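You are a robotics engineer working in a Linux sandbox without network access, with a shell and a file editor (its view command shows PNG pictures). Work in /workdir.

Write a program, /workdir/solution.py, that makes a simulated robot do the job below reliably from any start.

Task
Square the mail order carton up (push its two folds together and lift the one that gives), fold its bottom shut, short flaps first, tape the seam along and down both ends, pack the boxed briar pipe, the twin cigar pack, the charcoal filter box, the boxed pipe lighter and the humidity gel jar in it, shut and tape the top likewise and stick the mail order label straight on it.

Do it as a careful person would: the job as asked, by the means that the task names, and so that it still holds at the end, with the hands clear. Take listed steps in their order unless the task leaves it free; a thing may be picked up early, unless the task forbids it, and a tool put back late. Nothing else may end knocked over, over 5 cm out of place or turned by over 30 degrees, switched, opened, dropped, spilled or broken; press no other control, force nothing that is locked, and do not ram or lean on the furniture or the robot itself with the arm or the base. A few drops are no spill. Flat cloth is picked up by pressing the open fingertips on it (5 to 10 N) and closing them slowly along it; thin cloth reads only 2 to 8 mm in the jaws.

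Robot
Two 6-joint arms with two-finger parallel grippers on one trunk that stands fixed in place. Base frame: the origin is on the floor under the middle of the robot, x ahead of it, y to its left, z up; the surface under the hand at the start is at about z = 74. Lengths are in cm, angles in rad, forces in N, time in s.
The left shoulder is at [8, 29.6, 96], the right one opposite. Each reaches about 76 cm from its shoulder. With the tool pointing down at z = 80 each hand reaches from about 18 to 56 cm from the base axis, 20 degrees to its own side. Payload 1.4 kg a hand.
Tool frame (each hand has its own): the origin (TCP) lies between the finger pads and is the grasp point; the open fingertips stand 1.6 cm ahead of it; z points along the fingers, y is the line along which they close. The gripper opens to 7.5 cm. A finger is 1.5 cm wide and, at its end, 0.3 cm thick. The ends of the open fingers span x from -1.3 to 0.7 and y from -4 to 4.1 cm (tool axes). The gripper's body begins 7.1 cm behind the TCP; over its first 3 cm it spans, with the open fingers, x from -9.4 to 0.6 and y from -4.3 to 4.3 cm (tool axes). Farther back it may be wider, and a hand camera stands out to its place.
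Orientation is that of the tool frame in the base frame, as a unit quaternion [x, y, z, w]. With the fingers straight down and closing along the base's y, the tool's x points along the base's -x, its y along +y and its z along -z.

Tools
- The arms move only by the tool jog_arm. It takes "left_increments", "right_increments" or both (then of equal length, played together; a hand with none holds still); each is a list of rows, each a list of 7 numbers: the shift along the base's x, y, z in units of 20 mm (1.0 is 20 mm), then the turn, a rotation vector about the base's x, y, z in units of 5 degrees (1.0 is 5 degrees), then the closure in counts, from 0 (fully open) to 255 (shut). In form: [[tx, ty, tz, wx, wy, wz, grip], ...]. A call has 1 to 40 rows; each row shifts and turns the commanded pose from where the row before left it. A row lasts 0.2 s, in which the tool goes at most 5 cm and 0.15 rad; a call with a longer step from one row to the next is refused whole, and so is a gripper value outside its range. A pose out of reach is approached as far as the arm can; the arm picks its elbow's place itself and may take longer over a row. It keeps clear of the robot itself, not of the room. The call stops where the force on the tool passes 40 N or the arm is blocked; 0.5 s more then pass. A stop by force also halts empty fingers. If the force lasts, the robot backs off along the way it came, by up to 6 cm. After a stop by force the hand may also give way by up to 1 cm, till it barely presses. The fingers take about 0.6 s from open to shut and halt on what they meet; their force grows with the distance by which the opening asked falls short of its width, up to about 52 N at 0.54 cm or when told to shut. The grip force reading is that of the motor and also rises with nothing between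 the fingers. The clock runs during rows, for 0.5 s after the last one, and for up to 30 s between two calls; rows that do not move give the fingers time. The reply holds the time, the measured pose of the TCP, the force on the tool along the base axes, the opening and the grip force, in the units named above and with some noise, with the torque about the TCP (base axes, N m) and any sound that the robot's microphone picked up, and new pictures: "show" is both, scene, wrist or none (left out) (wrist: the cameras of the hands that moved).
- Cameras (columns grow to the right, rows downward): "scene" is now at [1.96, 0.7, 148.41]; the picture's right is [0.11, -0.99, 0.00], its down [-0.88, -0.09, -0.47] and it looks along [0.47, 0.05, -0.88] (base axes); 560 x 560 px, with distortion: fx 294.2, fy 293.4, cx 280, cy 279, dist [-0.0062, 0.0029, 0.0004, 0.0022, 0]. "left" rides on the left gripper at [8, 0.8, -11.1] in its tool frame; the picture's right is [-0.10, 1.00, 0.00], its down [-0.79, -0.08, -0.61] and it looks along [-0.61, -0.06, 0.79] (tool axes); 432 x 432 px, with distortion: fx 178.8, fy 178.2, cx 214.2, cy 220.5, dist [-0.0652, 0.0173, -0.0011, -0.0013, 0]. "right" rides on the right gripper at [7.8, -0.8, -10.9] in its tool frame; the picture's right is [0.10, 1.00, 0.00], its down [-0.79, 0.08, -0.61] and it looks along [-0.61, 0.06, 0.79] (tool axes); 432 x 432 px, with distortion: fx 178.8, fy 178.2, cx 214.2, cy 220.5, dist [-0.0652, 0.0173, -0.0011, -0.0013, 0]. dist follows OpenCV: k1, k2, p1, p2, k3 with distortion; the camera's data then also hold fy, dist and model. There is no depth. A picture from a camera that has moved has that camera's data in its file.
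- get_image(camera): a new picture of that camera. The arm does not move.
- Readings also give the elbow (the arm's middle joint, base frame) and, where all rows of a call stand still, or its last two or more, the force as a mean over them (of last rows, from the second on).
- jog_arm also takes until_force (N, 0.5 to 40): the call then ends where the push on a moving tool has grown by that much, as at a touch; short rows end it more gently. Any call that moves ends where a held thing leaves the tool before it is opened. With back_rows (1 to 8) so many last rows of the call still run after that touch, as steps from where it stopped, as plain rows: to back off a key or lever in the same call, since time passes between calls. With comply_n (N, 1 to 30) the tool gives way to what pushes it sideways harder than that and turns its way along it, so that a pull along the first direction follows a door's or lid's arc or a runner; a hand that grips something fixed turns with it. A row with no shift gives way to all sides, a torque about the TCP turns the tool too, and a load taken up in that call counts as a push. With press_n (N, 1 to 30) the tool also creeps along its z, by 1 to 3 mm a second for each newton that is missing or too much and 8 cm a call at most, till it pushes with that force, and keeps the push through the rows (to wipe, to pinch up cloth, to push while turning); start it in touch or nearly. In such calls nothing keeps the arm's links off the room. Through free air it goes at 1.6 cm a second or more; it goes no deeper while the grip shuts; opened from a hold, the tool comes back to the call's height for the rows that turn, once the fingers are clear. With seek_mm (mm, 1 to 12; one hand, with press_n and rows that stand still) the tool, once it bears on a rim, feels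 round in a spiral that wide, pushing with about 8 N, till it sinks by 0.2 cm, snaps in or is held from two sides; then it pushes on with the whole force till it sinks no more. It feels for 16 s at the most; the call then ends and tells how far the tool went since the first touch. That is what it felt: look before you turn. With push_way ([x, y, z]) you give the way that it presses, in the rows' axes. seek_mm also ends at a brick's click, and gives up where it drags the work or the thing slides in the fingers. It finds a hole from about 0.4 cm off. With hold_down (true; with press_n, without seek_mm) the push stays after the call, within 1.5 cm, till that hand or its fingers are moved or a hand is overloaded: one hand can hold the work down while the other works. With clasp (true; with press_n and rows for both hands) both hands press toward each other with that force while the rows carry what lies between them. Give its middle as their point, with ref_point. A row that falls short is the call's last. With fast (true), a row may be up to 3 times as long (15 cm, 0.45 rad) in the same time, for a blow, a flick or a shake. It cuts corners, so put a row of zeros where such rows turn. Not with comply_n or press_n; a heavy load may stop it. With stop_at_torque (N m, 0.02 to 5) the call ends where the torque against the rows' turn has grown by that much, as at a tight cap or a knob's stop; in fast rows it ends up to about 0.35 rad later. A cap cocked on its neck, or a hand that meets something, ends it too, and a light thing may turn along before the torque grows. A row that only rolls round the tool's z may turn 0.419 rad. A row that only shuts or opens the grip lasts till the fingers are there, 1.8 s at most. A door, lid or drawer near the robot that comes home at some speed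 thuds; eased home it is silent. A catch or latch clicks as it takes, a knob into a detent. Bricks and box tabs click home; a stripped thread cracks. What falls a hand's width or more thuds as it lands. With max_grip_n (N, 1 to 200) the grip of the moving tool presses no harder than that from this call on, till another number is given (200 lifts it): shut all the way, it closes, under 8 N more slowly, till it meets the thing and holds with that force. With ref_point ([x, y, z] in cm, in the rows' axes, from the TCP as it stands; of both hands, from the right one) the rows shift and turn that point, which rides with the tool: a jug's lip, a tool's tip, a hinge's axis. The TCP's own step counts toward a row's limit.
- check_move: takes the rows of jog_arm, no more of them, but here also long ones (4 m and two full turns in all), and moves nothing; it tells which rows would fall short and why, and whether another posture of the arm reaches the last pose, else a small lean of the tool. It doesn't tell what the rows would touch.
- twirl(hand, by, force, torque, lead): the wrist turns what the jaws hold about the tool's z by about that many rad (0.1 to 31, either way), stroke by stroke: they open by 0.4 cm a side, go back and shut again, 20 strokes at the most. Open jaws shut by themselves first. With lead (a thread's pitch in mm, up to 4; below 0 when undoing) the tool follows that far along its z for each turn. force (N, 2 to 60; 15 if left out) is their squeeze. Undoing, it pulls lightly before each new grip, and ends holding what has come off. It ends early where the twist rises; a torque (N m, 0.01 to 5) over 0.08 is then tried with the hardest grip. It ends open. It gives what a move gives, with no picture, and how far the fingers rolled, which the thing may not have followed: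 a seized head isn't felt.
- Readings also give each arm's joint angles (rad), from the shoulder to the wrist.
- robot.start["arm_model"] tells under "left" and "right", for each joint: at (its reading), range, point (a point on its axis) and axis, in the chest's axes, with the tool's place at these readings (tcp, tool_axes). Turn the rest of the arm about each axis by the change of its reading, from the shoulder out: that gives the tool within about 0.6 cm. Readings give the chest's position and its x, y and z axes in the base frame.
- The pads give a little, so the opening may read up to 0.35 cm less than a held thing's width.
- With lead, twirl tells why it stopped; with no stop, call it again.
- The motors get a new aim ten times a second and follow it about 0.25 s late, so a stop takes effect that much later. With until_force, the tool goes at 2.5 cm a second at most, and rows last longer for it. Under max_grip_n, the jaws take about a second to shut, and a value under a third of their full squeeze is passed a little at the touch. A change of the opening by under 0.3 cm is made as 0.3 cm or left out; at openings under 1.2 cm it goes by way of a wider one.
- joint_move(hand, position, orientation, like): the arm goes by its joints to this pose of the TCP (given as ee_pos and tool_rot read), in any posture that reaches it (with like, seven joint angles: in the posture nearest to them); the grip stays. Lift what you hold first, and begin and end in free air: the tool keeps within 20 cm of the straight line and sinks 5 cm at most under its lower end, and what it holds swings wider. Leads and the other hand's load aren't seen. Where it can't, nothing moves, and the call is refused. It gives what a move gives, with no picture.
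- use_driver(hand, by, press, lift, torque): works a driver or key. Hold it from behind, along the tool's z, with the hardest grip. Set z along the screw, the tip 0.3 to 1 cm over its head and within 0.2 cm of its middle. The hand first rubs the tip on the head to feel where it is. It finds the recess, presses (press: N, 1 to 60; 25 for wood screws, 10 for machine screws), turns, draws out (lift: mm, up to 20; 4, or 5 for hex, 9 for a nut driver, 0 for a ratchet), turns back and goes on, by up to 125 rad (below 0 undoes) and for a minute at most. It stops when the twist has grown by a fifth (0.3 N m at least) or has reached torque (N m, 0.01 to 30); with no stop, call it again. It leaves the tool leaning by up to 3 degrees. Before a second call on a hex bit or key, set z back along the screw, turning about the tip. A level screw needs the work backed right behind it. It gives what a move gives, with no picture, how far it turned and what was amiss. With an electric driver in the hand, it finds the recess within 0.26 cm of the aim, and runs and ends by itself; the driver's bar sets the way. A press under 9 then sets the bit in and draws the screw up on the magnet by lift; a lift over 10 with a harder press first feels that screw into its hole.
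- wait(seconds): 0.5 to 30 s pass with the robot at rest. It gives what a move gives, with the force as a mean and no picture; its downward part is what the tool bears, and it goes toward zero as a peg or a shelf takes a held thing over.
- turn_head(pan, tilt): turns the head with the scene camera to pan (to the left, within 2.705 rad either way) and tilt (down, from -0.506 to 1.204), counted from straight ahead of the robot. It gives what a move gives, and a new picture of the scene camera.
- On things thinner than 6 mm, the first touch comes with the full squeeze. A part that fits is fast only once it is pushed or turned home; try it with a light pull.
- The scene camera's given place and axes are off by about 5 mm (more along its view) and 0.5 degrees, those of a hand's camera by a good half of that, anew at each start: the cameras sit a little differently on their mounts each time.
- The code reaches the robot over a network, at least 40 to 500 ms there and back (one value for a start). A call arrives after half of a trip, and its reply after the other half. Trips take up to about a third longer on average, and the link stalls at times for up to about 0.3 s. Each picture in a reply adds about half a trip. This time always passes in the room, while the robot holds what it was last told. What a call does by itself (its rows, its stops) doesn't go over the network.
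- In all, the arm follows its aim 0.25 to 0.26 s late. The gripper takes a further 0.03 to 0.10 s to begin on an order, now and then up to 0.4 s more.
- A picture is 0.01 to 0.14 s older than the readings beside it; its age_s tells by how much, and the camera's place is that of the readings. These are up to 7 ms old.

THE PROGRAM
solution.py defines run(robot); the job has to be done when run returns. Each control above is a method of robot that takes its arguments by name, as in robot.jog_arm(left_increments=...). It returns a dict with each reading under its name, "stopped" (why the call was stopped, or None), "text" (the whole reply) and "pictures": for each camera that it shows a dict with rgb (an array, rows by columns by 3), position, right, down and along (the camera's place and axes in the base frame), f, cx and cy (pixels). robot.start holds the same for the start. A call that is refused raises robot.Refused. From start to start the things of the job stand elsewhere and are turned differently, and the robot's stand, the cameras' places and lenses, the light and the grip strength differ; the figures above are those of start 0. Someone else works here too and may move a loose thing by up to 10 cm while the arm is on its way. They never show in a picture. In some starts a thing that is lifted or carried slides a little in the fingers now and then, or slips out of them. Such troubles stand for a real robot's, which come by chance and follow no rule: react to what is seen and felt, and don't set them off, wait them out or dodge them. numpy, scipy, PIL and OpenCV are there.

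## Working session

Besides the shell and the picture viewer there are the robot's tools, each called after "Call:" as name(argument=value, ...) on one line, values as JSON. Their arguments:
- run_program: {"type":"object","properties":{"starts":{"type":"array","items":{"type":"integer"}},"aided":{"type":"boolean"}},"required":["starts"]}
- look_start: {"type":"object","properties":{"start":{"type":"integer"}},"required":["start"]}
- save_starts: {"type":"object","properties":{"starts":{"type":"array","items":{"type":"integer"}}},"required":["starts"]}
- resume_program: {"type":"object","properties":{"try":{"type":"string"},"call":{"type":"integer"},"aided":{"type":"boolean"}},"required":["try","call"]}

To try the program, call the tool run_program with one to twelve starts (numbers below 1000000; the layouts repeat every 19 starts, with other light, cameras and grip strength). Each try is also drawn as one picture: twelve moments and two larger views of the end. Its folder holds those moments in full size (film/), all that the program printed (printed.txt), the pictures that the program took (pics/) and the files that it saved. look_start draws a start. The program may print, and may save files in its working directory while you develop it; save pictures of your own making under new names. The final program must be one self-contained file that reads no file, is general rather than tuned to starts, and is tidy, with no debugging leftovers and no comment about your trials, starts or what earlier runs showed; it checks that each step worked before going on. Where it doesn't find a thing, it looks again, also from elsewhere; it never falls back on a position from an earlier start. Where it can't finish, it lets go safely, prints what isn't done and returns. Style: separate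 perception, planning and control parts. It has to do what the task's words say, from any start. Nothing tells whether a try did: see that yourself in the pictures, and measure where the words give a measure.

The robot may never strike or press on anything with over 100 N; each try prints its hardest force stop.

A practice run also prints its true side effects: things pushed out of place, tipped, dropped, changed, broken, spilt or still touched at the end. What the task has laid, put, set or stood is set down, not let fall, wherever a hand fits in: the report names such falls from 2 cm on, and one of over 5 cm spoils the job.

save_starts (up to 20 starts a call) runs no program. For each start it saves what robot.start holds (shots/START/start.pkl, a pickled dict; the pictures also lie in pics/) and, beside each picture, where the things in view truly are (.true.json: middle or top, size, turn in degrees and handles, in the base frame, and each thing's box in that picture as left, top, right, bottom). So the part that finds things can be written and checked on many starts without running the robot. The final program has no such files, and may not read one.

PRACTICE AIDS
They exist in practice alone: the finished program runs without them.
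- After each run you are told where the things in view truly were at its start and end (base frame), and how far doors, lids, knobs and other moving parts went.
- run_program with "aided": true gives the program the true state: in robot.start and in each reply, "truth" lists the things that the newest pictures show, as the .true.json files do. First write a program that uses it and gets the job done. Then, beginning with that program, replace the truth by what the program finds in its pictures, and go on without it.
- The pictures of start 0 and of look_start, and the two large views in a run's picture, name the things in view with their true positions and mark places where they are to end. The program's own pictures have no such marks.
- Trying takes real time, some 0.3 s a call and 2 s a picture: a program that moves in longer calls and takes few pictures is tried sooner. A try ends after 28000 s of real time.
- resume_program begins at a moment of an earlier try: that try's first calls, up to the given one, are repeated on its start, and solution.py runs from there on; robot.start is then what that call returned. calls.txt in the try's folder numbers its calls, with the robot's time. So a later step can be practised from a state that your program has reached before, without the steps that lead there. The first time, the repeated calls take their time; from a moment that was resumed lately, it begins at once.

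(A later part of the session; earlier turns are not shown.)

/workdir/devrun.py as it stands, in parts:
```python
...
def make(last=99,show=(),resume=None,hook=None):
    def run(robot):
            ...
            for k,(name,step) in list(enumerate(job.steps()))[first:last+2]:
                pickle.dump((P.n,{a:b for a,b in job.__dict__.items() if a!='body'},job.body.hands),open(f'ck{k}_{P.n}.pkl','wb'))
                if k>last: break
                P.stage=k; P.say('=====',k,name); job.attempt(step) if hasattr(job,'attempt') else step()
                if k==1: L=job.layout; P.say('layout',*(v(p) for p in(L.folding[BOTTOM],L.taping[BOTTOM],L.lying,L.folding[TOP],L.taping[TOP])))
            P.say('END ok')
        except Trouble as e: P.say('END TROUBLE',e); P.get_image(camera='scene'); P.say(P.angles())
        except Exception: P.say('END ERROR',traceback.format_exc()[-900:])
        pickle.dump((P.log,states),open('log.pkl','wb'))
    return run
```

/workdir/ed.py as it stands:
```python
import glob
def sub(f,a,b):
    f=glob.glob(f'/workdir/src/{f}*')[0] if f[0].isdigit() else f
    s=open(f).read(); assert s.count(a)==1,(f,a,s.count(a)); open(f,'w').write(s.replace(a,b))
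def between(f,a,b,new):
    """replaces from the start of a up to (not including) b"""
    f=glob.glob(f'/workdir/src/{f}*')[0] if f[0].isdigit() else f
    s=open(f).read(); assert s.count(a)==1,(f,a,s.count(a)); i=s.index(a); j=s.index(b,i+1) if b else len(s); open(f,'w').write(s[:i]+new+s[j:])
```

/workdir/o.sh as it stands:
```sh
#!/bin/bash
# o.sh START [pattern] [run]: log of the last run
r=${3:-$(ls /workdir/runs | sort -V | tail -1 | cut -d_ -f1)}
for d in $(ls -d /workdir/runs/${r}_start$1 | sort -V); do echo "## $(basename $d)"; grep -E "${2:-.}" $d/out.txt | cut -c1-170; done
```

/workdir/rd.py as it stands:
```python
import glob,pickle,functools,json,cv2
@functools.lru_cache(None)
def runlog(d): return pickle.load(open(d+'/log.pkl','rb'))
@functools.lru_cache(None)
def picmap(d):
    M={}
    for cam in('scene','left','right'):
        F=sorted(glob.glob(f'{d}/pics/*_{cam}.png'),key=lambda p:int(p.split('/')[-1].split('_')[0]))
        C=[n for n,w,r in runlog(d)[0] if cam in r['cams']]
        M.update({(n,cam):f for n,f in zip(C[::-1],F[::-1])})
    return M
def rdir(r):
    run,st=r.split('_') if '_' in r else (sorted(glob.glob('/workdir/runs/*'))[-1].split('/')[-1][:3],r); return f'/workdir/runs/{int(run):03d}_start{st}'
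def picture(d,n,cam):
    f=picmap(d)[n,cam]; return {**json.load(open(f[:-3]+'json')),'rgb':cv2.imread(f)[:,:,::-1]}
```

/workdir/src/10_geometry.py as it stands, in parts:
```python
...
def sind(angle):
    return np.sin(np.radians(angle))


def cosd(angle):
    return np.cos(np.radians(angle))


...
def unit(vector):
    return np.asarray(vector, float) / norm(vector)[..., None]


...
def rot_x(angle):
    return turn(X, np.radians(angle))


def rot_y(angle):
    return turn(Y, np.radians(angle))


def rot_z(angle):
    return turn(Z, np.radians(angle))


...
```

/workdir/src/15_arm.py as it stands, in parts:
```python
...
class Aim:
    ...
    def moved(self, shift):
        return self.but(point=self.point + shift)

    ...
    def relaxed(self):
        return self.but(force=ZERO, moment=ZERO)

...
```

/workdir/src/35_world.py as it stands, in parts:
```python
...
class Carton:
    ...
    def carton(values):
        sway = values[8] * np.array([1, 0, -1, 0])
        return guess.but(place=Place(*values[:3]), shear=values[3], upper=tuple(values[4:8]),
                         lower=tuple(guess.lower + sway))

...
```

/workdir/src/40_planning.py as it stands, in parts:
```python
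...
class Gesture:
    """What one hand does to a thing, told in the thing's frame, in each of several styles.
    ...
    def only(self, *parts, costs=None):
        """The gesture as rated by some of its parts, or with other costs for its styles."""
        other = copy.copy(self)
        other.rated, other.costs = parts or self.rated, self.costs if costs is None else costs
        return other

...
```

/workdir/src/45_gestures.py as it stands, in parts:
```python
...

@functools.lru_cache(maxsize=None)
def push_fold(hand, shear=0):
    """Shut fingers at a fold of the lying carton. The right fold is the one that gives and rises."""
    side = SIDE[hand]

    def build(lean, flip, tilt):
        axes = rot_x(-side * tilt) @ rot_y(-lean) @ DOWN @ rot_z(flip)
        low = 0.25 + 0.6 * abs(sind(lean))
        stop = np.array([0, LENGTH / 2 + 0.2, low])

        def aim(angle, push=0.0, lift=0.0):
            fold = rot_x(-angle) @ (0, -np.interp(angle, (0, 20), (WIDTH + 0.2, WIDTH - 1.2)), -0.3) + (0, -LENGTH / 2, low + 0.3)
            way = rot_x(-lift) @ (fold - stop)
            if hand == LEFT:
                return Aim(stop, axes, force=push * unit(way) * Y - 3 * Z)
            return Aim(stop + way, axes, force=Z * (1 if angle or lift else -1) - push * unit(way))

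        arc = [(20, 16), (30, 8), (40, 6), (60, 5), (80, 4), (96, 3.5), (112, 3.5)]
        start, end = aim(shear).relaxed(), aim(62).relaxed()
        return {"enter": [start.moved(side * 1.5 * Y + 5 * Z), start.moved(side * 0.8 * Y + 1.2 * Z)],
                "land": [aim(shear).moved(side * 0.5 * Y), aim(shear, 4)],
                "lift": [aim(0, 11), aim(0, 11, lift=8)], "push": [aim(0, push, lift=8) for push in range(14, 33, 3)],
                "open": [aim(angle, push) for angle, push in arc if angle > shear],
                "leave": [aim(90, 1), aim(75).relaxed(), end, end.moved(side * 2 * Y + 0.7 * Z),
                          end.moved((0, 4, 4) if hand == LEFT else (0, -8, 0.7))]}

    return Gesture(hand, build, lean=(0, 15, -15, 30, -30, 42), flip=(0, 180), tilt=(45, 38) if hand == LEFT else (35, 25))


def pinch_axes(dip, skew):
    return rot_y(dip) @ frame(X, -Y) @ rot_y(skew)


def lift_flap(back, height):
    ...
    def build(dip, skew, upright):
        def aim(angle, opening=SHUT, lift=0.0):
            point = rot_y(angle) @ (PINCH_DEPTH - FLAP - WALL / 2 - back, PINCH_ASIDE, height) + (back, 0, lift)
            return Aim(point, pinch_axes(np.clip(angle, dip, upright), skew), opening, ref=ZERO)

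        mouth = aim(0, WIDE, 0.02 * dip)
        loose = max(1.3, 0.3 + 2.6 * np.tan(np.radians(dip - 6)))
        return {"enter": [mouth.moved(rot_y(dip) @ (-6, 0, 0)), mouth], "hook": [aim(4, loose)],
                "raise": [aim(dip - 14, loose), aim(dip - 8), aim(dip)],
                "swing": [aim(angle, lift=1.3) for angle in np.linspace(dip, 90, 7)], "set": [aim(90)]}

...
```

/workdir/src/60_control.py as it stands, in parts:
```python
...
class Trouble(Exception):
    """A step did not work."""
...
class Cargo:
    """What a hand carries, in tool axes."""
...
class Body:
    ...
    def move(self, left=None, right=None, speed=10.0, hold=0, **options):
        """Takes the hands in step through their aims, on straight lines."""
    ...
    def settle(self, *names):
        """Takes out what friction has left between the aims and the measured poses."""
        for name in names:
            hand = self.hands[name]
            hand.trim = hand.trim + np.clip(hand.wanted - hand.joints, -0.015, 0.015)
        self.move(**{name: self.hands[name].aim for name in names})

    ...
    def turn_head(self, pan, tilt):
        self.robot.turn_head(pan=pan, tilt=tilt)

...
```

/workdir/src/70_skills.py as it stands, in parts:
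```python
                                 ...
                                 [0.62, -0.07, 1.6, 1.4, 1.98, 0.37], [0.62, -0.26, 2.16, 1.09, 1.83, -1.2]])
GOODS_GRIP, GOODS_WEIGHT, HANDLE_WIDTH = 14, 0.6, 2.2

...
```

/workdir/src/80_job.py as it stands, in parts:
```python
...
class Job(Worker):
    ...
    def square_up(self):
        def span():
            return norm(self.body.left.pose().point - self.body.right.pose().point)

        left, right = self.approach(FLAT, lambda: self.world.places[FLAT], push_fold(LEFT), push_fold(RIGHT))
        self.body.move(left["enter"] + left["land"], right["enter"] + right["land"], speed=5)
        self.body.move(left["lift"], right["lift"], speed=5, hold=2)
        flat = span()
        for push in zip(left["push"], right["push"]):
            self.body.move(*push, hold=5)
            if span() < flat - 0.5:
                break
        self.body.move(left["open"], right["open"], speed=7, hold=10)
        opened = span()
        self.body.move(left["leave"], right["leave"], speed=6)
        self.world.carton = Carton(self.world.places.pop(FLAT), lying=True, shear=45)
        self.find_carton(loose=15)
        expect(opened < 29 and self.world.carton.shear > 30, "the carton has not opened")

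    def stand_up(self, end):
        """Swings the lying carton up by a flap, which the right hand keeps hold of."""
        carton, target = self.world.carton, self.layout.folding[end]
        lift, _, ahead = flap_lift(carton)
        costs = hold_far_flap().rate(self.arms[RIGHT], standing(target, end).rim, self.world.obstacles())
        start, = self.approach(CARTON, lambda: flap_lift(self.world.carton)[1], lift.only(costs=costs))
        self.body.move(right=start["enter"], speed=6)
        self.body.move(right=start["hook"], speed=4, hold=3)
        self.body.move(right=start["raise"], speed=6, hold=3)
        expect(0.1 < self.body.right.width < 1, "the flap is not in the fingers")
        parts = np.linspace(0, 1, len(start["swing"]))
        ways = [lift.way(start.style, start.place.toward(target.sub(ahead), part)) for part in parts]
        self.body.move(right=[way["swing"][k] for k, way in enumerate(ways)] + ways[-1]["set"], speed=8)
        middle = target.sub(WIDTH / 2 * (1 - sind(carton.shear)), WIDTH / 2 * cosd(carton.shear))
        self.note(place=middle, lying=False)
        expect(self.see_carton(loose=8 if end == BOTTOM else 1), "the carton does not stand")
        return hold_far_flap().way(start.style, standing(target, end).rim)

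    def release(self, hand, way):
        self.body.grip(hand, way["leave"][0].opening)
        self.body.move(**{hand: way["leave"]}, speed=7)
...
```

View /workdir/v/a.png

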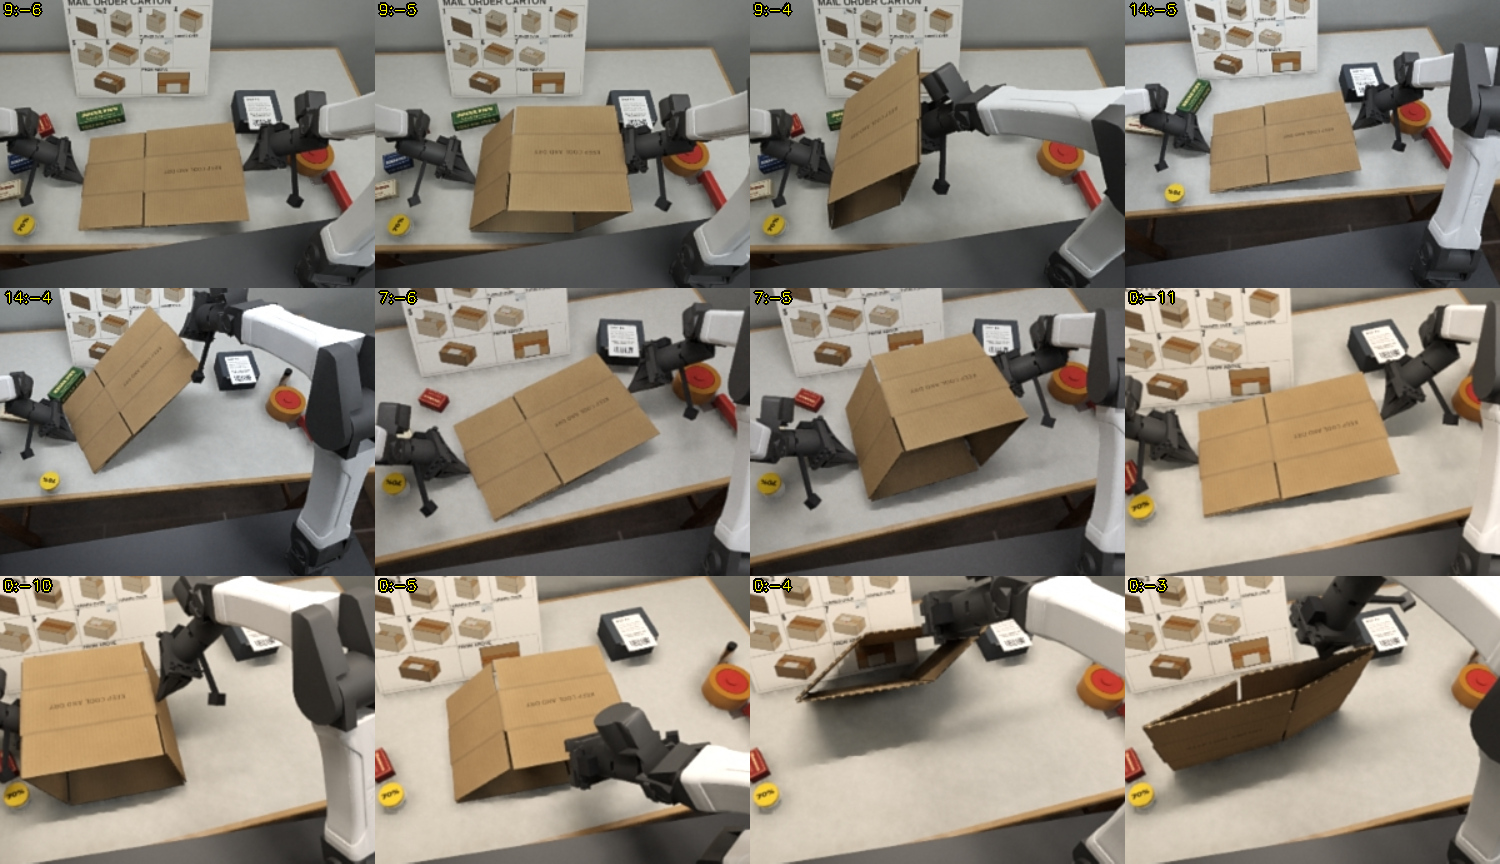

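```bash
cd /workdir && python3 - <<'EOF'
from ed import *
between('45','@functools.lru_cache(maxsize=None)\ndef push_fold','def pinch_axes','''@functools.lru_cache(maxsize=None)
def push_fold(hand, shear=2):
    """Shut fingertips on the creases of the lying carton's folds. The right fold is the one that gives and rises."""
    side = SIDE[hand]

    def build(lean, flip, tilt):
        axes = rot_x(-side * tilt) @ rot_y(-lean) @ DOWN @ rot_z(flip)
        stop = np.array([0, LENGTH / 2 + 0.2, 0.25 + 0.6 * abs(sind(lean))])

        def aim(angle, push=0.0):
            radius = np.interp(angle, (12, 30), (WIDTH + 0.25, WIDTH - 1.0))
            fold = rot_x(-angle) @ (0, -radius, -0.25) + (0, -LENGTH / 2, 0.4)
            if hand == LEFT:
                return Aim(stop, axes, force=push * unit(fold - stop) * Y - (3 + push / 8) * Z)
            return Aim(fold, axes, force=(angle > 2) * Z - push * unit(fold - stop))

        start, end = aim(shear).relaxed(), aim(66).relaxed()
        return {"enter": [start.moved(side * 1.5 * Y + 5 * Z), start.moved(side * 0.8 * Y + (0.3 * Z if hand == LEFT else 0))],
                "land": [aim(shear), aim(shear, 4), aim(shear, 10), aim(10, 10)],
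                "push": [aim(10, push) for push in (17, 24, 30)],
                "crack": [aim(15, 14), aim(22, 11), aim(30, 8), aim(40, 6)],
                "open": [aim(60, 5), aim(80, 4.5), aim(100, 4), aim(122, 4)],
                "leave": [aim(100, 1), aim(80).relaxed(), end, end.moved(side * 2 * Y + 0.7 * Z),
                          end.moved((0, 4, 4) if hand == LEFT else (0, -8, 0.7))]}

    gesture = Gesture(hand, build, lean=(0, 15, -15, 30, -30, 42), flip=(0, 180), tilt=(45, 38) if hand == LEFT else (35, 25, 45))
    return gesture.only(costs=gesture.costs + [abs(style["lean"]) / 100 for style in gesture.styles])


''')
between('80','''        self.body.move(left["enter"] + left["land"]''','''        opened = span()''','''        self.body.move(left["enter"], right["enter"], speed=5)
        self.body.settle(*SIDE)
        self.body.move(left["land"], right["land"], speed=4)
        for push_left, push_right in zip(left["push"], right["push"]):
            self.body.move([left["land"][-1], push_left], [right["land"][-1], push_right], hold=3)
            self.body.move(left["crack"], right["crack"], speed=6, hold=2)
            if span() < LENGTH + WIDTH - 1.7:
                break
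        else:
            self.body.move(left["land"][::-1], right["land"][::-1], speed=5)
            raise Trouble("the folds did not give")
        self.body.move(left["open"], right["open"], speed=7, hold=10)
''')
sub('45','''"swing": [aim(angle, lift=1.3) for angle in np.linspace(dip, 90, 7)], "set": [aim(90)]}''','''"swing": [aim(angle, lift=4.5) for angle in np.linspace(dip, 90, 7)], "set": [aim(90, lift=0.7)]}''')
sub('80','''        self.body.move(right=[way["swing"][k] for k, way in enumerate(ways)] + ways[-1]["set"], speed=8)
        middle = target.sub(WIDTH / 2 * (1 - sind(carton.shear)), WIDTH / 2 * cosd(carton.shear))
''','''        middle = target.sub(WIDTH / 2 * (1 - sind(carton.shear)), WIDTH / 2 * cosd(carton.shear))
        self.body.right.cargo = Cargo.of([], ways[-1]["set"][0], CARTON_WEIGHT, middle.at(up=carton.height - WALL / 2))
        self.body.move(right=[way["swing"][k] for k, way in enumerate(ways)], speed=8)
        self.body.move(right=ways[-1]["set"], speed=5)
        self.body.right.cargo = Cargo()
        self.body.move(right=self.body.right.aim.moved(self.body.right.miss * Z), hold=2)
''')
sub('70','GOODS_GRIP, GOODS_WEIGHT, HANDLE_WIDTH = 14, 0.6, 2.2','GOODS_GRIP, GOODS_WEIGHT, CARTON_WEIGHT, HANDLE_WIDTH = 14, 0.6, 1.1, 2.2')
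EOF
export OMP_NUM_THREADS=1; timeout 570 python3 tdry.py 'range(19)' 2.5 | sed -e 's/fold_bott[0-9]*l=3.0//; s/fold_long[0-9]*r=2.7//' | cut -c1-420
```

```text
1 16s rows 3198 stand_up81r=3.7 stand_up81:obs0.1 stand_up82:obs-1.0   pack208l=7.8 pack209l=6.0 pack208l=2.7 pack208l=21.2 pack209l=21.0 pack208l=11.2 pack209l=8.1 pack208l=5.5 pack209l=3.2 tape182:arms0.3 tape182:arms0.1 stick_lab221:obs-1.2 stick_lab222:obs-1.2 stick_lab223:obs-0.1 stick_lab228l=2.6 stick_lab228:arms-0.4 stick_lab229:arms-2.4 release99:arms-1.8 release100:arms-5.3 stick_lab231:arms-5.6
0 18s rows 3270   pack208l=9.2 pack209l=8.4 pack208l=3.6 tape182:arms-0.3 tape182:arms-0.3 stick_lab221:obs-1.3 stick_lab222:obs-1.3 stick_lab223:obs-0.1 release99:arms-0.2 release100:arms-2.9 stick_lab231:arms-2.7
3 16s rows 3122   pack208l=9.3 pack209l=8.4 pack208l=3.6 stick_lab221:obs-1.2 stick_lab222:obs-1.2 stick_lab223:obs-0.1 release99:arms-0.1 release100:arms-0.2 stick_lab231:arms0.1
2 19s rows 3448   tape182:arms-1.4 tape182:arms-3.1 tape182:arms-4.1 tape182:arms-2.8 tape182:arms-2.9 tape185:arms-2.9 tape186:arms-2.6 tape187:arms0.2 pack208l=13.7 pack209l=12.2 pack208l=7.2 pack209l=5.4 pack208l=30.3 pack209l=29.1 pack208l=17.0 pack209l=15.1 pack208l=9.2 pack209l=6.9 stick_lab221:obs-1.3 stick_lab222:obs-1.3 stick_lab223:obs-0.1 release100:arms0.1
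5 18s rows 3397 stand_up81r=8.7   tape182:arms-1.3 tape182:arms-3.4 tape182:arms-0.7 tape182:arms-1.2 tape185:arms-1.0 tape186:arms-0.1 pack208l=7.2 pack209l=5.4 pack208l=14.9 pack209l=14.7 pack208l=10.3 pack209l=7.1 pack208l=2.7 stick_lab221:obs-1.2 stick_lab222:obs-1.2 stick_lab223:obs-0.1 release99:arms-0.1 release100:arms-0.2 stick_lab231:arms0.1
4 19s rows 3312 stand_up81r=3.1 stand_up81:obs0.1 stand_up82:obs-1.1   pack208l=7.2 pack209l=5.4 pack208l=17.7 pack209l=17.5 pack208l=10.4 pack209l=7.3 pack208l=3.2 stick_lab221:obs-1.3 stick_lab222:obs-1.3 stick_lab223:obs-0.1 release99:arms-0.2 release100:arms-0.3 stick_lab231:NOROUTEr stick_lab231:arms-6.0
7 17s rows 3361 fold_bott104l=3.2  pack208l=4.7 pack209l=3.8 pack208l=3.1 pack208l=2.6 stick_lab221:obs-1.3 stick_lab222:obs-1.3 stick_lab223:obs-0.1 release100:arms0.0 stick_lab231:arms0.3
6 20s rows 3638 rake rake draw_near48r=4.4 rake square_up57r=3.4 square_up57:obs-0.2 square_up58:obs-1.4 square_up59:obs-1.3 square_up60:obs-1.1 square_up62:obs-0.4 fold_bott104l=3.1  pack208l=8.4 pack209l=7.5 pack208l=3.6 stick_lab221:obs-1.3 stick_lab222:obs-1.3 stick_lab223:obs-0.1 release100:arms0.1
8 19s rows 3563 rake fold_bott104l=3.1  pack208l=9.2 pack209l=8.4 pack208l=3.6 stick_lab221:obs-1.3 stick_lab222:obs-1.3 stick_lab223:obs-0.1 release100:arms0.0 stick_lab231:arms0.3
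9 18s rows 2904 stand_up82:obs-0.9   pack208l=4.7 pack209l=3.8 pack208l=3.1 stick_lab221:obs-1.4 stick_lab222:obs-1.4 stick_lab223:obs-0.2 release99:arms0.1 release100:arms-0.2 stick_lab231:NOROUTEr stick_lab231:arms-2.0
10 17s rows 3389 fold_bott104l=3.5  pack208l=14.4 pack209l=13.0 pack208l=6.9 pack209l=5.1 pack208l=26.4 pack209l=25.2 pack208l=17.6 pack209l=15.8 pack208l=8.6 pack209l=6.3 stick_lab221:obs-1.3 stick_lab222:obs-1.3 stick_lab223:obs-0.1 release100:arms0.0 stick_lab231:arms0.3
11 17s rows 3196   pack208l=9.2 pack209l=8.4 pack208l=3.6 stick_lab221:obs-1.4 stick_lab222:obs-1.4 stick_lab223:obs-0.2
12 17s rows 3289 stand_up81r=4.2 stand_up81:obs-0.4 stand_up82:obs-1.4 stand_up83:obs-0.1   pack208l=9.2 pack209l=8.4 pack208l=3.6 tape182:arms-2.2 tape182:arms-2.3 tape182:arms-2.3 tape182:arms-2.3 stick_lab221:obs-1.3 stick_lab222:obs-1.3 stick_lab223:obs-0.1 release99:arms-0.2 release100:arms-3.3 stick_lab231:arms-3.2
13 18s rows 2892   pack208l=4.6 pack209l=2.8 pack208l=16.2 pack209l=15.9 pack208l=7.4 pack209l=4.3 pack208l=3.0 tape182:arms0.3 tape182:arms0.1 stick_lab221:obs-1.4 stick_lab222:obs-1.4 stick_lab223:obs-0.2 release99:arms0.1 release100:arms-0.2 stick_lab231:NOROUTEr stick_lab231:arms-3.0
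14 15s rows 3086   tape182:arms-1.3 tape182:arms-3.4 tape182:arms-0.7 tape182:arms-1.2 tape185:arms-1.0 tape186:arms-0.1 pack208l=8.4 pack209l=7.5 pack208l=3.6 stick_lab221:obs-1.3 stick_lab222:obs-1.3 stick_lab223:obs-0.1 release100:arms0.0 stick_lab231:arms0.3
15 26s rows 3723 rake rake fold_bott104l=3.5  tape182:arms-2.0 tape182:arms-2.8 tape182:arms-1.1 tape182:arms-1.6 tape185:arms-0.7 tape186:arms0.2 pack208l=14.4 pack209l=13.0 pack208l=13.3 pack209l=5.1 pack208l=26.4 pack209l=25.2 pack208l=14.5 pack209l=8.2 pack208l=8.6 pack209l=6.3 stick_lab221:obs-1.3 stick_lab222:obs-1.3 stick_lab223:obs-0.1 release100:arms0.0 stick_lab231:arms0.3
16 18s rows 3210 rake fold_bott104l=3.1  pack208l=9.2 pack209l=8.4 pack208l=3.6 stick_lab221:obs-1.2 stick_lab222:obs-1.2 stick_lab223:obs-0.1 stick_lab229:arms-2.4 release99:arms-1.8 release100:arms-3.5 stick_lab231:arms-3.3
18 16s rows 3208 fold_bott104l=3.1  pack208l=4.7 pack209l=3.8 pack208l=3.3 stick_lab221:obs-1.3 stick_lab222:obs-1.3 stick_lab223:obs-0.1 release100:arms0.0 stick_lab231:arms0.3
17 26s rows 4082 square_up63:obs-0.9 square_up69:obs-1.0 square_up71:obs-0.2 stand_up81r=3.9 stand_up81:obs-0.4 stand_up82:obs-1.5 stand_up83:obs-1.4 stand_up84:obs-1.1   pack208l=5.9 pack208l=4.1 pack208l=9.2 pack209l=8.4 pack208l=3.6 stick_lab220r=19.2 stick_lab221:obs-0.9 stick_lab222:obs-0.9 stick_lab223:obs-0.0 stick_lab225r=6.3 stick_lab229:arms-1.4 release99:arms-1.3 release100:arms-3.1 stick_lab231:NOROUTEr s
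```

```bash
cd /workdir && python3 - <<'EOF'
from ed import *
sub('devrun.py',"        pickle.dump((P.log,states),open('log.pkl','wb'))","        pickle.dump((P.log,states),open('log.pkl','wb')); robot.turn_head(pan=2.6,tilt=-.4)")
EOF
```

```text
(no output)
```

Call:
run_program(starts=[9,13,14,3], aided=true)

```text
start 9: the program ran to its end; ended at 103 s after 43 calls; force stops 0; side effects: none; picture: runs/058_start9/film.png
truly, at the start (base frame, cm): mail order carton middle [37.0, 3.4, 74.2], turned -98.0 degrees; boxed briar pipe middle [58.5, 10.2, 75.9], turned -84.0 degrees; mail order carton inside top [32.6, 4.0, 82.8], turned -98.0 degrees; twin cigar pack middle [38.0, 39.1, 75.3], turned -84.0 degrees; charcoal filter box middle [46.7, 32.5, 75.7], turned 101.0 degrees; boxed pipe lighter middle [58.4, 27.5, 75.4], turned 21.0 degrees; humidity gel jar middle [27.9, 29.9, 75.9], turned -30.0 degrees; mail order label middle [48.9, -35.1, 81.5], turned -98.0 degrees; red tape gun middle [32.0, -47.0, 76.9], turned 2.0 degrees; label feeder middle [51.5, -35.4, 77.7], turned -98.0 degrees; mail order carton right wall middle [34.2, -17.4, 74.5], turned to 2.0 degrees (shut 90.0, open 0.0); mail order carton right bottom flap middle [25.2, -16.2, 74.5], turned to -0.0 degrees (shut 90.0, open 0.0); mail order carton back wall middle [34.7, -13.4, 75.2], turned to 178.0 degrees (shut 90.0, open 0.0); mail order carton back bottom flap middle [25.4, -12.1, 75.2], turned to 0.0 degrees (shut 90.0, open 0.0); mail order carton back top flap middle [44.0, -14.7, 75.2], turned to 0.0 degrees (shut 90.0, open 0.0)
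truly, at the end (base frame, cm): mail order carton middle [36.3, 0.7, 74.2], turned -96.0 degrees; mail order carton inside top [31.8, 1.2, 82.9], turned -96.0 degrees; charcoal filter box middle [46.7, 32.5, 75.7], turned 101.0 degrees; boxed pipe lighter middle [58.4, 27.5, 75.4], turned 21.0 degrees; mail order label middle [48.9, -35.1, 81.5], turned -98.0 degrees; red tape gun middle [32.0, -47.0, 76.9], turned 2.0 degrees
truly, parts that move: mail order carton right wall turns from 90 (shut) to 0 (open) degrees: 2 at the start, 2 to 2 on the way, 2 at the end; mail order carton right bottom flap turns from 90 (shut) to 0 (open) degrees: -0 at the start, -0 to -0 on the way, 0 at the end; mail order carton back wall turns from 90 (shut) to 0 (open) degrees: 178 at the start, 178 to 178 on the way, 178 at the end; mail order carton back bottom flap turns from 90 (shut) to 0 (open) degrees: 0 at the start, 0 to 0 on the way, 0 at the end; mail order carton back top flap turns from 90 (shut) to 0 (open) degrees: 0 at the start, 0 to 0 on the way, 0 at the end; mail order carton front bottom flap turns from 90 (shut) to 0 (open) degrees: 0 at the start, 0 to 0 on the way, -0 at the end; mail order carton left bottom flap turns from 90 (shut) to 0 (open) degrees: 0 at the start, 0 to 0 on the way, 0 at the end; mail order carton left wall turns from 90 (shut) to 0 (open) degrees: 2 at the start, 2 to 2 on the way, 2 at the end

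start 13: the program ran to its end; ended at 85 s after 36 calls; force stops 0; side effects: none; picture: runs/058_start13/film.png
truly, at the start (base frame, cm): mail order carton middle [42.6, 4.1, 74.2], turned -101.0 degrees; boxed briar pipe middle [51.7, 35.2, 75.9], turned -85.0 degrees; mail order carton inside top [38.3, 5.0, 82.8], turned -101.0 degrees; twin cigar pack middle [43.8, 31.0, 75.3], turned -93.0 degrees; charcoal filter box middle [35.2, 28.3, 75.7], turned -115.0 degrees; boxed pipe lighter middle [30.2, 41.8, 75.4], turned 45.0 degrees; humidity gel jar middle [25.6, 32.8, 75.9], turned -81.0 degrees; mail order label middle [68.4, -28.1, 81.5], turned -104.0 degrees; mail order carton back bottom flap middle [30.1, -10.7, 75.2], turned to 0.0 degrees (shut 90.0, open 0.0); mail order carton back wall middle [39.3, -12.5, 75.2], turned to 178.0 degrees (shut 90.0, open 0.0); mail order carton front bottom flap middle [33.4, 6.0, 74.2], turned to 0.0 degrees (shut 90.0, open 0.0); mail order carton left bottom flap middle [34.6, 9.8, 74.9], turned to 0.0 degrees (shut 90.0, open 0.0); mail order carton left wall middle [43.4, 8.0, 74.9], turned to 2.0 degrees (shut 90.0, open 0.0); mail order carton back top flap middle [48.4, -14.4, 75.2], turned to 0.0 degrees (shut 90.0, open 0.0); mail order carton front top flap middle [51.8, 2.2, 74.2], turned to 0.0 degrees (shut 90.0, open 0.0); mail order carton left top flap middle [52.3, 6.2, 74.9], turned to 0.0 degrees (shut 90.0, open 0.0)
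truly, at the end (base frame, cm): mail order carton middle [40.7, -1.6, 74.2], turned -97.0 degrees; boxed briar pipe middle [51.7, 35.2, 75.9], turned -85.0 degrees; mail order carton inside top [36.3, -1.0, 82.9], turned -97.0 degrees; twin cigar pack middle [43.8, 31.0, 75.3], turned -93.0 degrees; charcoal filter box middle [35.2, 28.3, 75.7], turned -115.0 degrees; mail order label middle [68.4, -28.1, 81.5], turned -104.0 degrees; red tape gun middle [45.8, -44.5, 76.9], turned 37.0 degrees
truly, parts that move: mail order carton back bottom flap turns from 90 (shut) to 0 (open) degrees: 0 at the start, 0 to 0.1 on the way, 0.1 at the end; mail order carton back wall turns from 90 (shut) to 0 (open) degrees: 178 at the start, 178 to 178 on the way, 178 at the end; mail order carton front bottom flap turns from 90 (shut) to 0 (open) degrees: 0 at the start, 0 to 0 on the way, -0 at the end; mail order carton left bottom flap turns from 90 (shut) to 0 (open) degrees: 0 at the start, 0 to 0 on the way, 0 at the end; mail order carton left wall turns from 90 (shut) to 0 (open) degrees: 2 at the start, 2 to 2 on the way, 2 at the end; mail order carton back top flap turns from 90 (shut) to 0 (open) degrees: 0 at the start, 0 to 0.1 on the way, 0.1 at the end; mail order carton front top flap turns from 90 (shut) to 0 (open) degrees: 0 at the start, 0 to 0 on the way, 0 at the end; mail order carton left top flap turns from 90 (shut) to 0 (open) degrees: 0 at the start, 0 to 0 on the way, 0 at the end

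start 14: the program ran to its end; ended at 196 s after 74 calls; force stops 0; side effects: wc carton left bottom is still touched; wc carton back bottom is still touched; picture: runs/058_start14/film.png
truly, at the start (base frame, cm): mail order carton middle [47.5, 2.0, 74.2], turned -93.0 degrees; boxed briar pipe middle [68.4, 19.7, 75.9], turned -28.0 degrees; mail order carton inside top [43.1, 2.2, 82.8], turned -93.0 degrees; twin cigar pack middle [59.0, 34.3, 75.3], turned 73.0 degrees; charcoal filter box middle [49.0, 43.2, 75.7], turned -147.0 degrees; boxed pipe lighter middle [45.7, 21.8, 75.4], turned -101.0 degrees; humidity gel jar middle [34.9, 23.8, 75.9], turned 72.0 degrees; mail order label middle [62.4, -35.5, 81.5], turned -93.0 degrees; mail order carton front bottom flap middle [38.2, 2.5, 74.2], turned to 0.0 degrees (shut 90.0, open 0.0); mail order carton back bottom flap middle [37.2, -14.5, 75.2], turned to 0.0 degrees (shut 90.0, open 0.0); mail order carton left bottom flap middle [38.8, 6.5, 74.9], turned to 0.0 degrees (shut 90.0, open 0.0); mail order carton back wall middle [46.6, -15.0, 75.2], turned to 178.0 degrees (shut 90.0, open 0.0); mail order carton left wall middle [47.8, 6.0, 74.9], turned to 2.0 degrees (shut 90.0, open 0.0); mail order carton front top flap middle [56.9, 1.4, 74.2], turned to 0.0 degrees (shut 90.0, open 0.0); mail order carton back top flap middle [55.9, -15.5, 75.2], turned to 0.0 degrees (shut 90.0, open 0.0); mail order carton left top flap middle [56.7, 5.4, 74.9], turned to 0.0 degrees (shut 90.0, open 0.0)
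truly, at the end (base frame, cm): mail order carton middle [31.7, -23.1, 87.5], turned -93.0 degrees; boxed briar pipe middle [68.4, 19.7, 75.9], turned -28.0 degrees; mail order carton inside top [40.2, -23.5, 92.4], turned -93.0 degrees; twin cigar pack middle [59.0, 34.3, 75.3], turned 73.0 degrees; mail order label middle [62.4, -35.5, 81.5], turned -93.0 degrees; mail order carton left bottom flap middle [40.6, -12.3, 96.3], turned to 27.8 degrees (shut 90.0, open 0.0); mail order carton back bottom flap middle [48.6, -22.9, 97.7], turned to 0.8 degrees (shut 90.0, open 0.0); mail order carton left wall middle [41.1, -10.4, 87.8], turned to 93.2 degrees (shut 90.0, open 0.0); mail order carton back wall middle [49.1, -23.0, 88.4], turned to 86.8 degrees (shut 90.0, open 0.0); mail order carton right bottom flap middle [39.3, -35.6, 97.0], turned to -0.0 degrees (shut 90.0, open 0.0); mail order carton left top flap middle [41.5, -10.5, 78.9], turned to -0.2 degrees (shut 90.0, open 0.0); mail order carton front bottom flap middle [31.3, -23.0, 96.9], turned to 0.2 degrees (shut 90.0, open 0.0); mail order carton back top flap middle [49.6, -23.1, 79.0], turned to -0.5 degrees (shut 90.0, open 0.0); mail order carton front top flap middle [33.0, -23.2, 78.3], turned to 11.4 degrees (shut 90.0, open 0.0); label feeder middle [65.0, -35.6, 77.7], turned -93.0 degrees
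truly, parts that move: mail order carton front bottom flap turns from 90 (shut) to 0 (open) degrees: 0 at the start, 0 to 0.2 on the way, 0.2 at the end; mail order carton back bottom flap turns from 90 (shut) to 0 (open) degrees: 0 at the start, -4.1 to 6.5 on the way, 0.8 at the end; mail order carton left bottom flap turns from 90 (shut) to 0 (open) degrees: 0 at the start, 0 to 27.8 on the way, 27.8 at the end; mail order carton back wall turns from 90 (shut) to 0 (open) degrees: 178 at the start, 49.2 to 178 on the way, 86.8 at the end; mail order carton left wall turns from 90 (shut) to 0 (open) degrees: 2 at the start, 2 to 130.8 on the way, 93.2 at the end; mail order carton front top flap turns from 90 (shut) to 0 (open) degrees: 0 at the start, 0 to 11.4 on the way, 11.4 at the end; mail order carton back top flap turns from 90 (shut) to 0 (open) degrees: 0 at the start, -0.6 to 0 on the way, -0.5 at the end; mail order carton left top flap turns from 90 (shut) to 0 (open) degrees: 0 at the start, -0.2 to 3.3 on the way, -0.2 at the end

start 3: the program ran to its end; ended at 140 s after 63 calls; force stops 0; side effects: none; picture: runs/058_start3/film.png
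truly, at the start (base frame, cm): mail order carton middle [35.8, -1.9, 74.2], turned -74.0 degrees; boxed briar pipe middle [60.2, 18.3, 75.9], turned -73.0 degrees; mail order carton inside top [31.5, -3.1, 82.8], turned -74.0 degrees; twin cigar pack middle [45.4, 31.7, 75.3], turned -93.0 degrees; charcoal filter box middle [27.0, 17.0, 75.7], turned -42.0 degrees; boxed pipe lighter middle [34.5, 32.0, 75.4], turned -76.0 degrees; humidity gel jar middle [25.4, 28.4, 75.9], turned 32.0 degrees; mail order label middle [70.6, -31.0, 81.5], turned -67.0 degrees; mail order carton front bottom flap middle [26.8, -4.5, 74.2], turned to 0.0 degrees (shut 90.0, open 0.0); mail order carton left bottom flap middle [26.0, -0.6, 74.9], turned to 0.0 degrees (shut 90.0, open 0.0); mail order carton left wall middle [34.7, 2.0, 74.9], turned to 2.0 degrees (shut 90.0, open 0.0); mail order carton back bottom flap middle [31.6, -20.8, 75.2], turned to 0.0 degrees (shut 90.0, open 0.0); mail order carton back wall middle [40.6, -18.2, 75.2], turned to 178.0 degrees (shut 90.0, open 0.0); mail order carton left top flap middle [43.3, 4.5, 74.9], turned to 0.0 degrees (shut 90.0, open 0.0); mail order carton front top flap middle [44.8, 0.8, 74.2], turned to 0.0 degrees (shut 90.0, open 0.0); mail order carton back top flap middle [49.6, -15.5, 75.2], turned to 0.0 degrees (shut 90.0, open 0.0)
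truly, at the end (base frame, cm): mail order carton middle [46.4, -0.2, 74.2], turned -57.0 degrees; boxed briar pipe middle [60.2, 18.3, 75.9], turned -73.0 degrees; mail order carton inside top [42.7, -2.7, 82.8], turned -57.0 degrees; twin cigar pack middle [45.4, 31.7, 75.3], turned -93.0 degrees; charcoal filter box middle [30.0, 47.8, 75.7], turned 60.0 degrees; boxed pipe lighter middle [34.5, 32.0, 75.4], turned -76.0 degrees; humidity gel jar middle [25.4, 28.4, 75.9], turned 32.0 degrees; mail order label middle [70.6, -31.0, 81.5], turned -67.0 degrees; mail order carton back bottom flap middle [46.3, -17.3, 83.9], turned to -0.1 degrees (shut 90.0, open 0.0); mail order carton back wall middle [54.1, -12.1, 83.9], turned to 146.6 degrees (shut 90.0, open 0.0); mail order carton back top flap middle [62.0, -7.0, 83.9], turned to 0.0 degrees (shut 90.0, open 0.0); mail order carton left bottom flap middle [35.8, -0.6, 79.2], turned to 0.2 degrees (shut 90.0, open 0.0); mail order carton left wall middle [43.4, 4.4, 79.2], turned to 33.4 degrees (shut 90.0, open 0.0); mail order carton front bottom flap middle [38.5, -5.4, 74.3], turned to 1.1 degrees (shut 90.0, open 0.0); red tape gun middle [48.6, -38.0, 76.9], turned 15.0 degrees; mail order carton left top flap middle [50.9, 9.3, 79.2], turned to 0.1 degrees (shut 90.0, open 0.0)
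truly, parts that move: mail order carton front bottom flap turns from 90 (shut) to 0 (open) degrees: 0 at the start, 0 to 1.1 on the way, 1.1 at the end; mail order carton left bottom flap turns from 90 (shut) to 0 (open) degrees: 0 at the start, 0 to 0.2 on the way, 0.2 at the end; mail order carton left wall turns from 90 (shut) to 0 (open) degrees: 2 at the start, 2 to 100 on the way, 33.4 at the end; mail order carton back bottom flap turns from 90 (shut) to 0 (open) degrees: 0 at the start, -0.1 to 0 on the way, -0.1 at the end; mail order carton back wall turns from 90 (shut) to 0 (open) degrees: 178 at the start, 80 to 178 on the way, 146.6 at the end; mail order carton left top flap turns from 90 (shut) to 0 (open) degrees: 0 at the start, 0 to 0.1 on the way, 0.1 at the end; mail order carton front top flap turns from 90 (shut) to 0 (open) degrees: 0 at the start, 0 to 0 on the way, 0 at the end; mail order carton back top flap turns from 90 (shut) to 0 (open) degrees: 0 at the start, 0 to 0 on the way, 0 at the end
```

```bash
cd /workdir; ./o.sh '*' | grep -vE 'pick1|put1|===== [01]|find46|CONFIRM .* 1 '
```

```text
## 058_start3
19   plan make_room39 l 0.0 0 0 0 0
22   CONFIRM filter box 0 (27.2,17.0,-42.1) fil(-6.9,0.8,-0.1)
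24   plan make_room39 l 0.0 0 0 0 0
40 layout (36.0,-12.0,10.0) (42.0,-6.0,55.0) (46.0,6.0,0.0) (38.0,-16.0,10.0) (50.0,-4.0,60.0)
40 ===== 2 square the carton up
40   plan square_up57 l 0.0 0 0 45
40   plan square_up57 r 2.1 42 0 35
46 square_up58 L(0.2,0.0,0.0) R(0.0,-0.0,-0.0)  
47 square_up59 L(0.3,-0.0,-0.1)  
48 square_up60 L(-0.1,0.1,-0.2) R(-0.7,0.7,-0.3)  
49 square_up62 W11  
50 square_up63 R(-0.5,0.8,-0.2) W44  
51 square_up69 L(0.0,0.4,-0.4) R(2.5,-4.2,-1.3) W100  
52 square_up71 L(-0.2,-0.0,-0.1) R(0.1,-0.1,-0.1) W36  
55   SEE 1 (38.5,-0.7,12.4) s35 [ 0 -2  0  1] err (-2.3,-1.1,-0.0)2.6 > (0.3,0.1,-0.0)0.3
55 ===== 3 fold the bottom shut
55   plan stand_up81 r 0.4 52 -45 85
58   SEE 1 (38.3,-0.8,12.7) s36 [-1 -1  0 -1] err (0.3,0.0,-0.1)0.3 > (0.1,0.0,-0.0)0.2
59 stand_up82 R(0.1,0.1,-0.1)  
60 stand_up83 R(-0.0,-0.1,-0.3)w3.02  
61 stand_up84 R(0.1,-0.0,-0.1)w0.00 W33  
61 END TROUBLE the flap is not in the fingers
62 
## 058_start9
3   SURVEY missing ['cigar pack'] tap(0.6,-0.7,0.3) lab(0.4,-0.7,0.1) pip(0.1,-1.0,-0.0) gel(0.3,-1.4,0.0) fil(0.1,-1.5,2.2) lig(0.1,-1.3,-1.2)
26 layout (32.0,-12.0,10.0) (36.0,-14.0,40.0) (42.0,4.0,0.0) (38.0,-14.0,10.0) (46.0,-10.0,45.0)
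26 ===== 2 square the carton up
26   plan square_up57 l 0.0 0 0 45
26   plan square_up57 r 0.1 0 0 35
32 square_up58 L(0.1,0.0,-0.0) R(0.1,-0.0,-0.1)  
33 square_up59 L(-0.1,0.0,-0.2)  
34 square_up60 L(-0.9,-2.2,0.4) R(-0.4,3.2,1.9)  
35 square_up62 L(-2.1,-4.2,1.5) R(-0.2,5.1,3.4)  
36 square_up63 L(-1.1,-1.6,-0.2) R(-0.1,1.8,0.9)  
37 square_up69 R(0.1,0.8,0.2)  
38 square_up71 L(0.1,-0.0,-0.2) R(-0.0,-0.0,-0.1)  
41   SEE 1 (36.3,0.7,-6.6) s3 [-1  1 -4  2] err (0.7,2.7,-0.0)2.8 > (0.0,0.0,-0.0)0.0
41 END TROUBLE the carton has not opened
42 
## 058_start13
19 layout (34.0,-6.0,15.0) (38.0,-12.0,45.0) (44.0,8.0,0.0) (42.0,-10.0,15.0) (42.0,-6.0,35.0)
19 ===== 2 square the carton up
19   plan square_up57 l 0.0 0 0 38
19   plan square_up57 r 0.0 0 0 25
25 square_up58 L(0.2,0.1,0.2) R(-0.0,0.1,-0.0)  
26 square_up59  
27 square_up60 L(-1.4,-3.5,0.4) R(0.9,3.6,1.6)  
28 square_up62 L(-2.9,-5.9,0.9) R(1.0,6.0,3.1)  
29 square_up63 L(-1.9,-3.2,-0.2) R(0.7,2.1,0.7)  
30 square_up69 L(-1.7,-2.6,-0.2) R(0.3,1.2,0.2)  
31 square_up71 L(-0.2,-0.1,-0.4) R(-0.0,0.0,-0.3)  
34   SEE 1 (40.6,-1.5,-7.6) s3 [ 0  2 -3  1] err (1.8,5.8,-0.0)6.0 > (-0.1,0.1,-0.0)0.2
34 END TROUBLE the carton has not opened
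35 
## 058_start14
3   SURVEY missing ['cigar pack'] lab(-0.3,0.8,-0.1) gel(0.7,0.3,0.0)
26   plan make_room39 l 0.0 0 0 0 0
42 layout (40.0,-20.0,0.0) (46.0,-8.0,45.0) (46.0,2.0,0.0) (40.0,-22.0,0.0) (48.0,-10.0,55.0)
42 ===== 2 square the carton up
42   plan square_up57 l 0.0 0 0 45
42   plan square_up57 r 0.1 0 0 35
48 square_up58 L(-0.0,-0.0,0.0) R(0.2,-0.1,0.2)  
49 square_up59 R(-0.1,0.1,-0.2)  
50 square_up60 L(-0.2,0.1,-0.1) R(-0.3,1.1,0.0) W4  
51 square_up62 L(-0.0,-0.2,-0.1) R(-0.1,1.4,0.8) W12  
52 square_up63 R(0.1,-0.2,0.4) W39  
53 square_up69 R(-0.3,0.7,0.3) W131 lt3  
54 square_up71 L(-0.1,-0.1,-0.3) R(0.1,-0.0,0.2) W72  
57   SEE 1 (47.2,0.5,-4.8) s73 [-1  0  0  0] err (0.2,-0.2,-1.0)2.8 > (0.1,0.0,-0.0)0.1
57 ===== 3 fold the bottom shut
57   plan stand_up81 r 0.2 35 -35 81
60   SEE 1 (47.0,0.5,-4.7) s73 [ 1  4 -4  0] err (0.1,0.0,-0.0)0.1 > (-0.1,0.0,-0.0)0.1
61 stand_up82 R(0.1,0.1,0.1)  
62 stand_up83 R(0.0,0.1,0.1)w1.57 fb-4  
63 stand_up84 R(-0.1,0.3,-0.1)w0.25 W68  
64 stand_up90 R(-0.1,0.1,-0.1) W75  
65 stand_up91 R(1.0,0.1,1.4) fb6  
66 stand_up93 R(0.6,0.0,0.7) fb2  
67   SEE 1 (44.0,-17.9,-0.4) s71 [ 2 -3  7  3] err (-2.8,-0.0,-1.0)3.5 > (0.8,-0.5,-1.0)2.6
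67   plan fold_botto104 l 2.1 16 0
70   SEE 1 (44.0,-18.0,-0.8) s70 [ 2 -2  7  3] err (0.8,-0.5,-1.0)2.6 > (0.8,-0.6,-1.0)2.7
71 fold_botto105 L(0.0,-0.0,0.2) lt-0  
72 fold_botto106 L(-0.3,2.4,6.9) R(-0.4,-2.7,-0.6) W94 lb27 ft10  
72 END TROUBLE the left flap did not fold
73 
```

```bash
cd /workdir && python3 m.py 170,170,450,400 1.35 4 3:51,59,60,61 14:62,64,66,72
```

```text
(620, 1512, 3)
```

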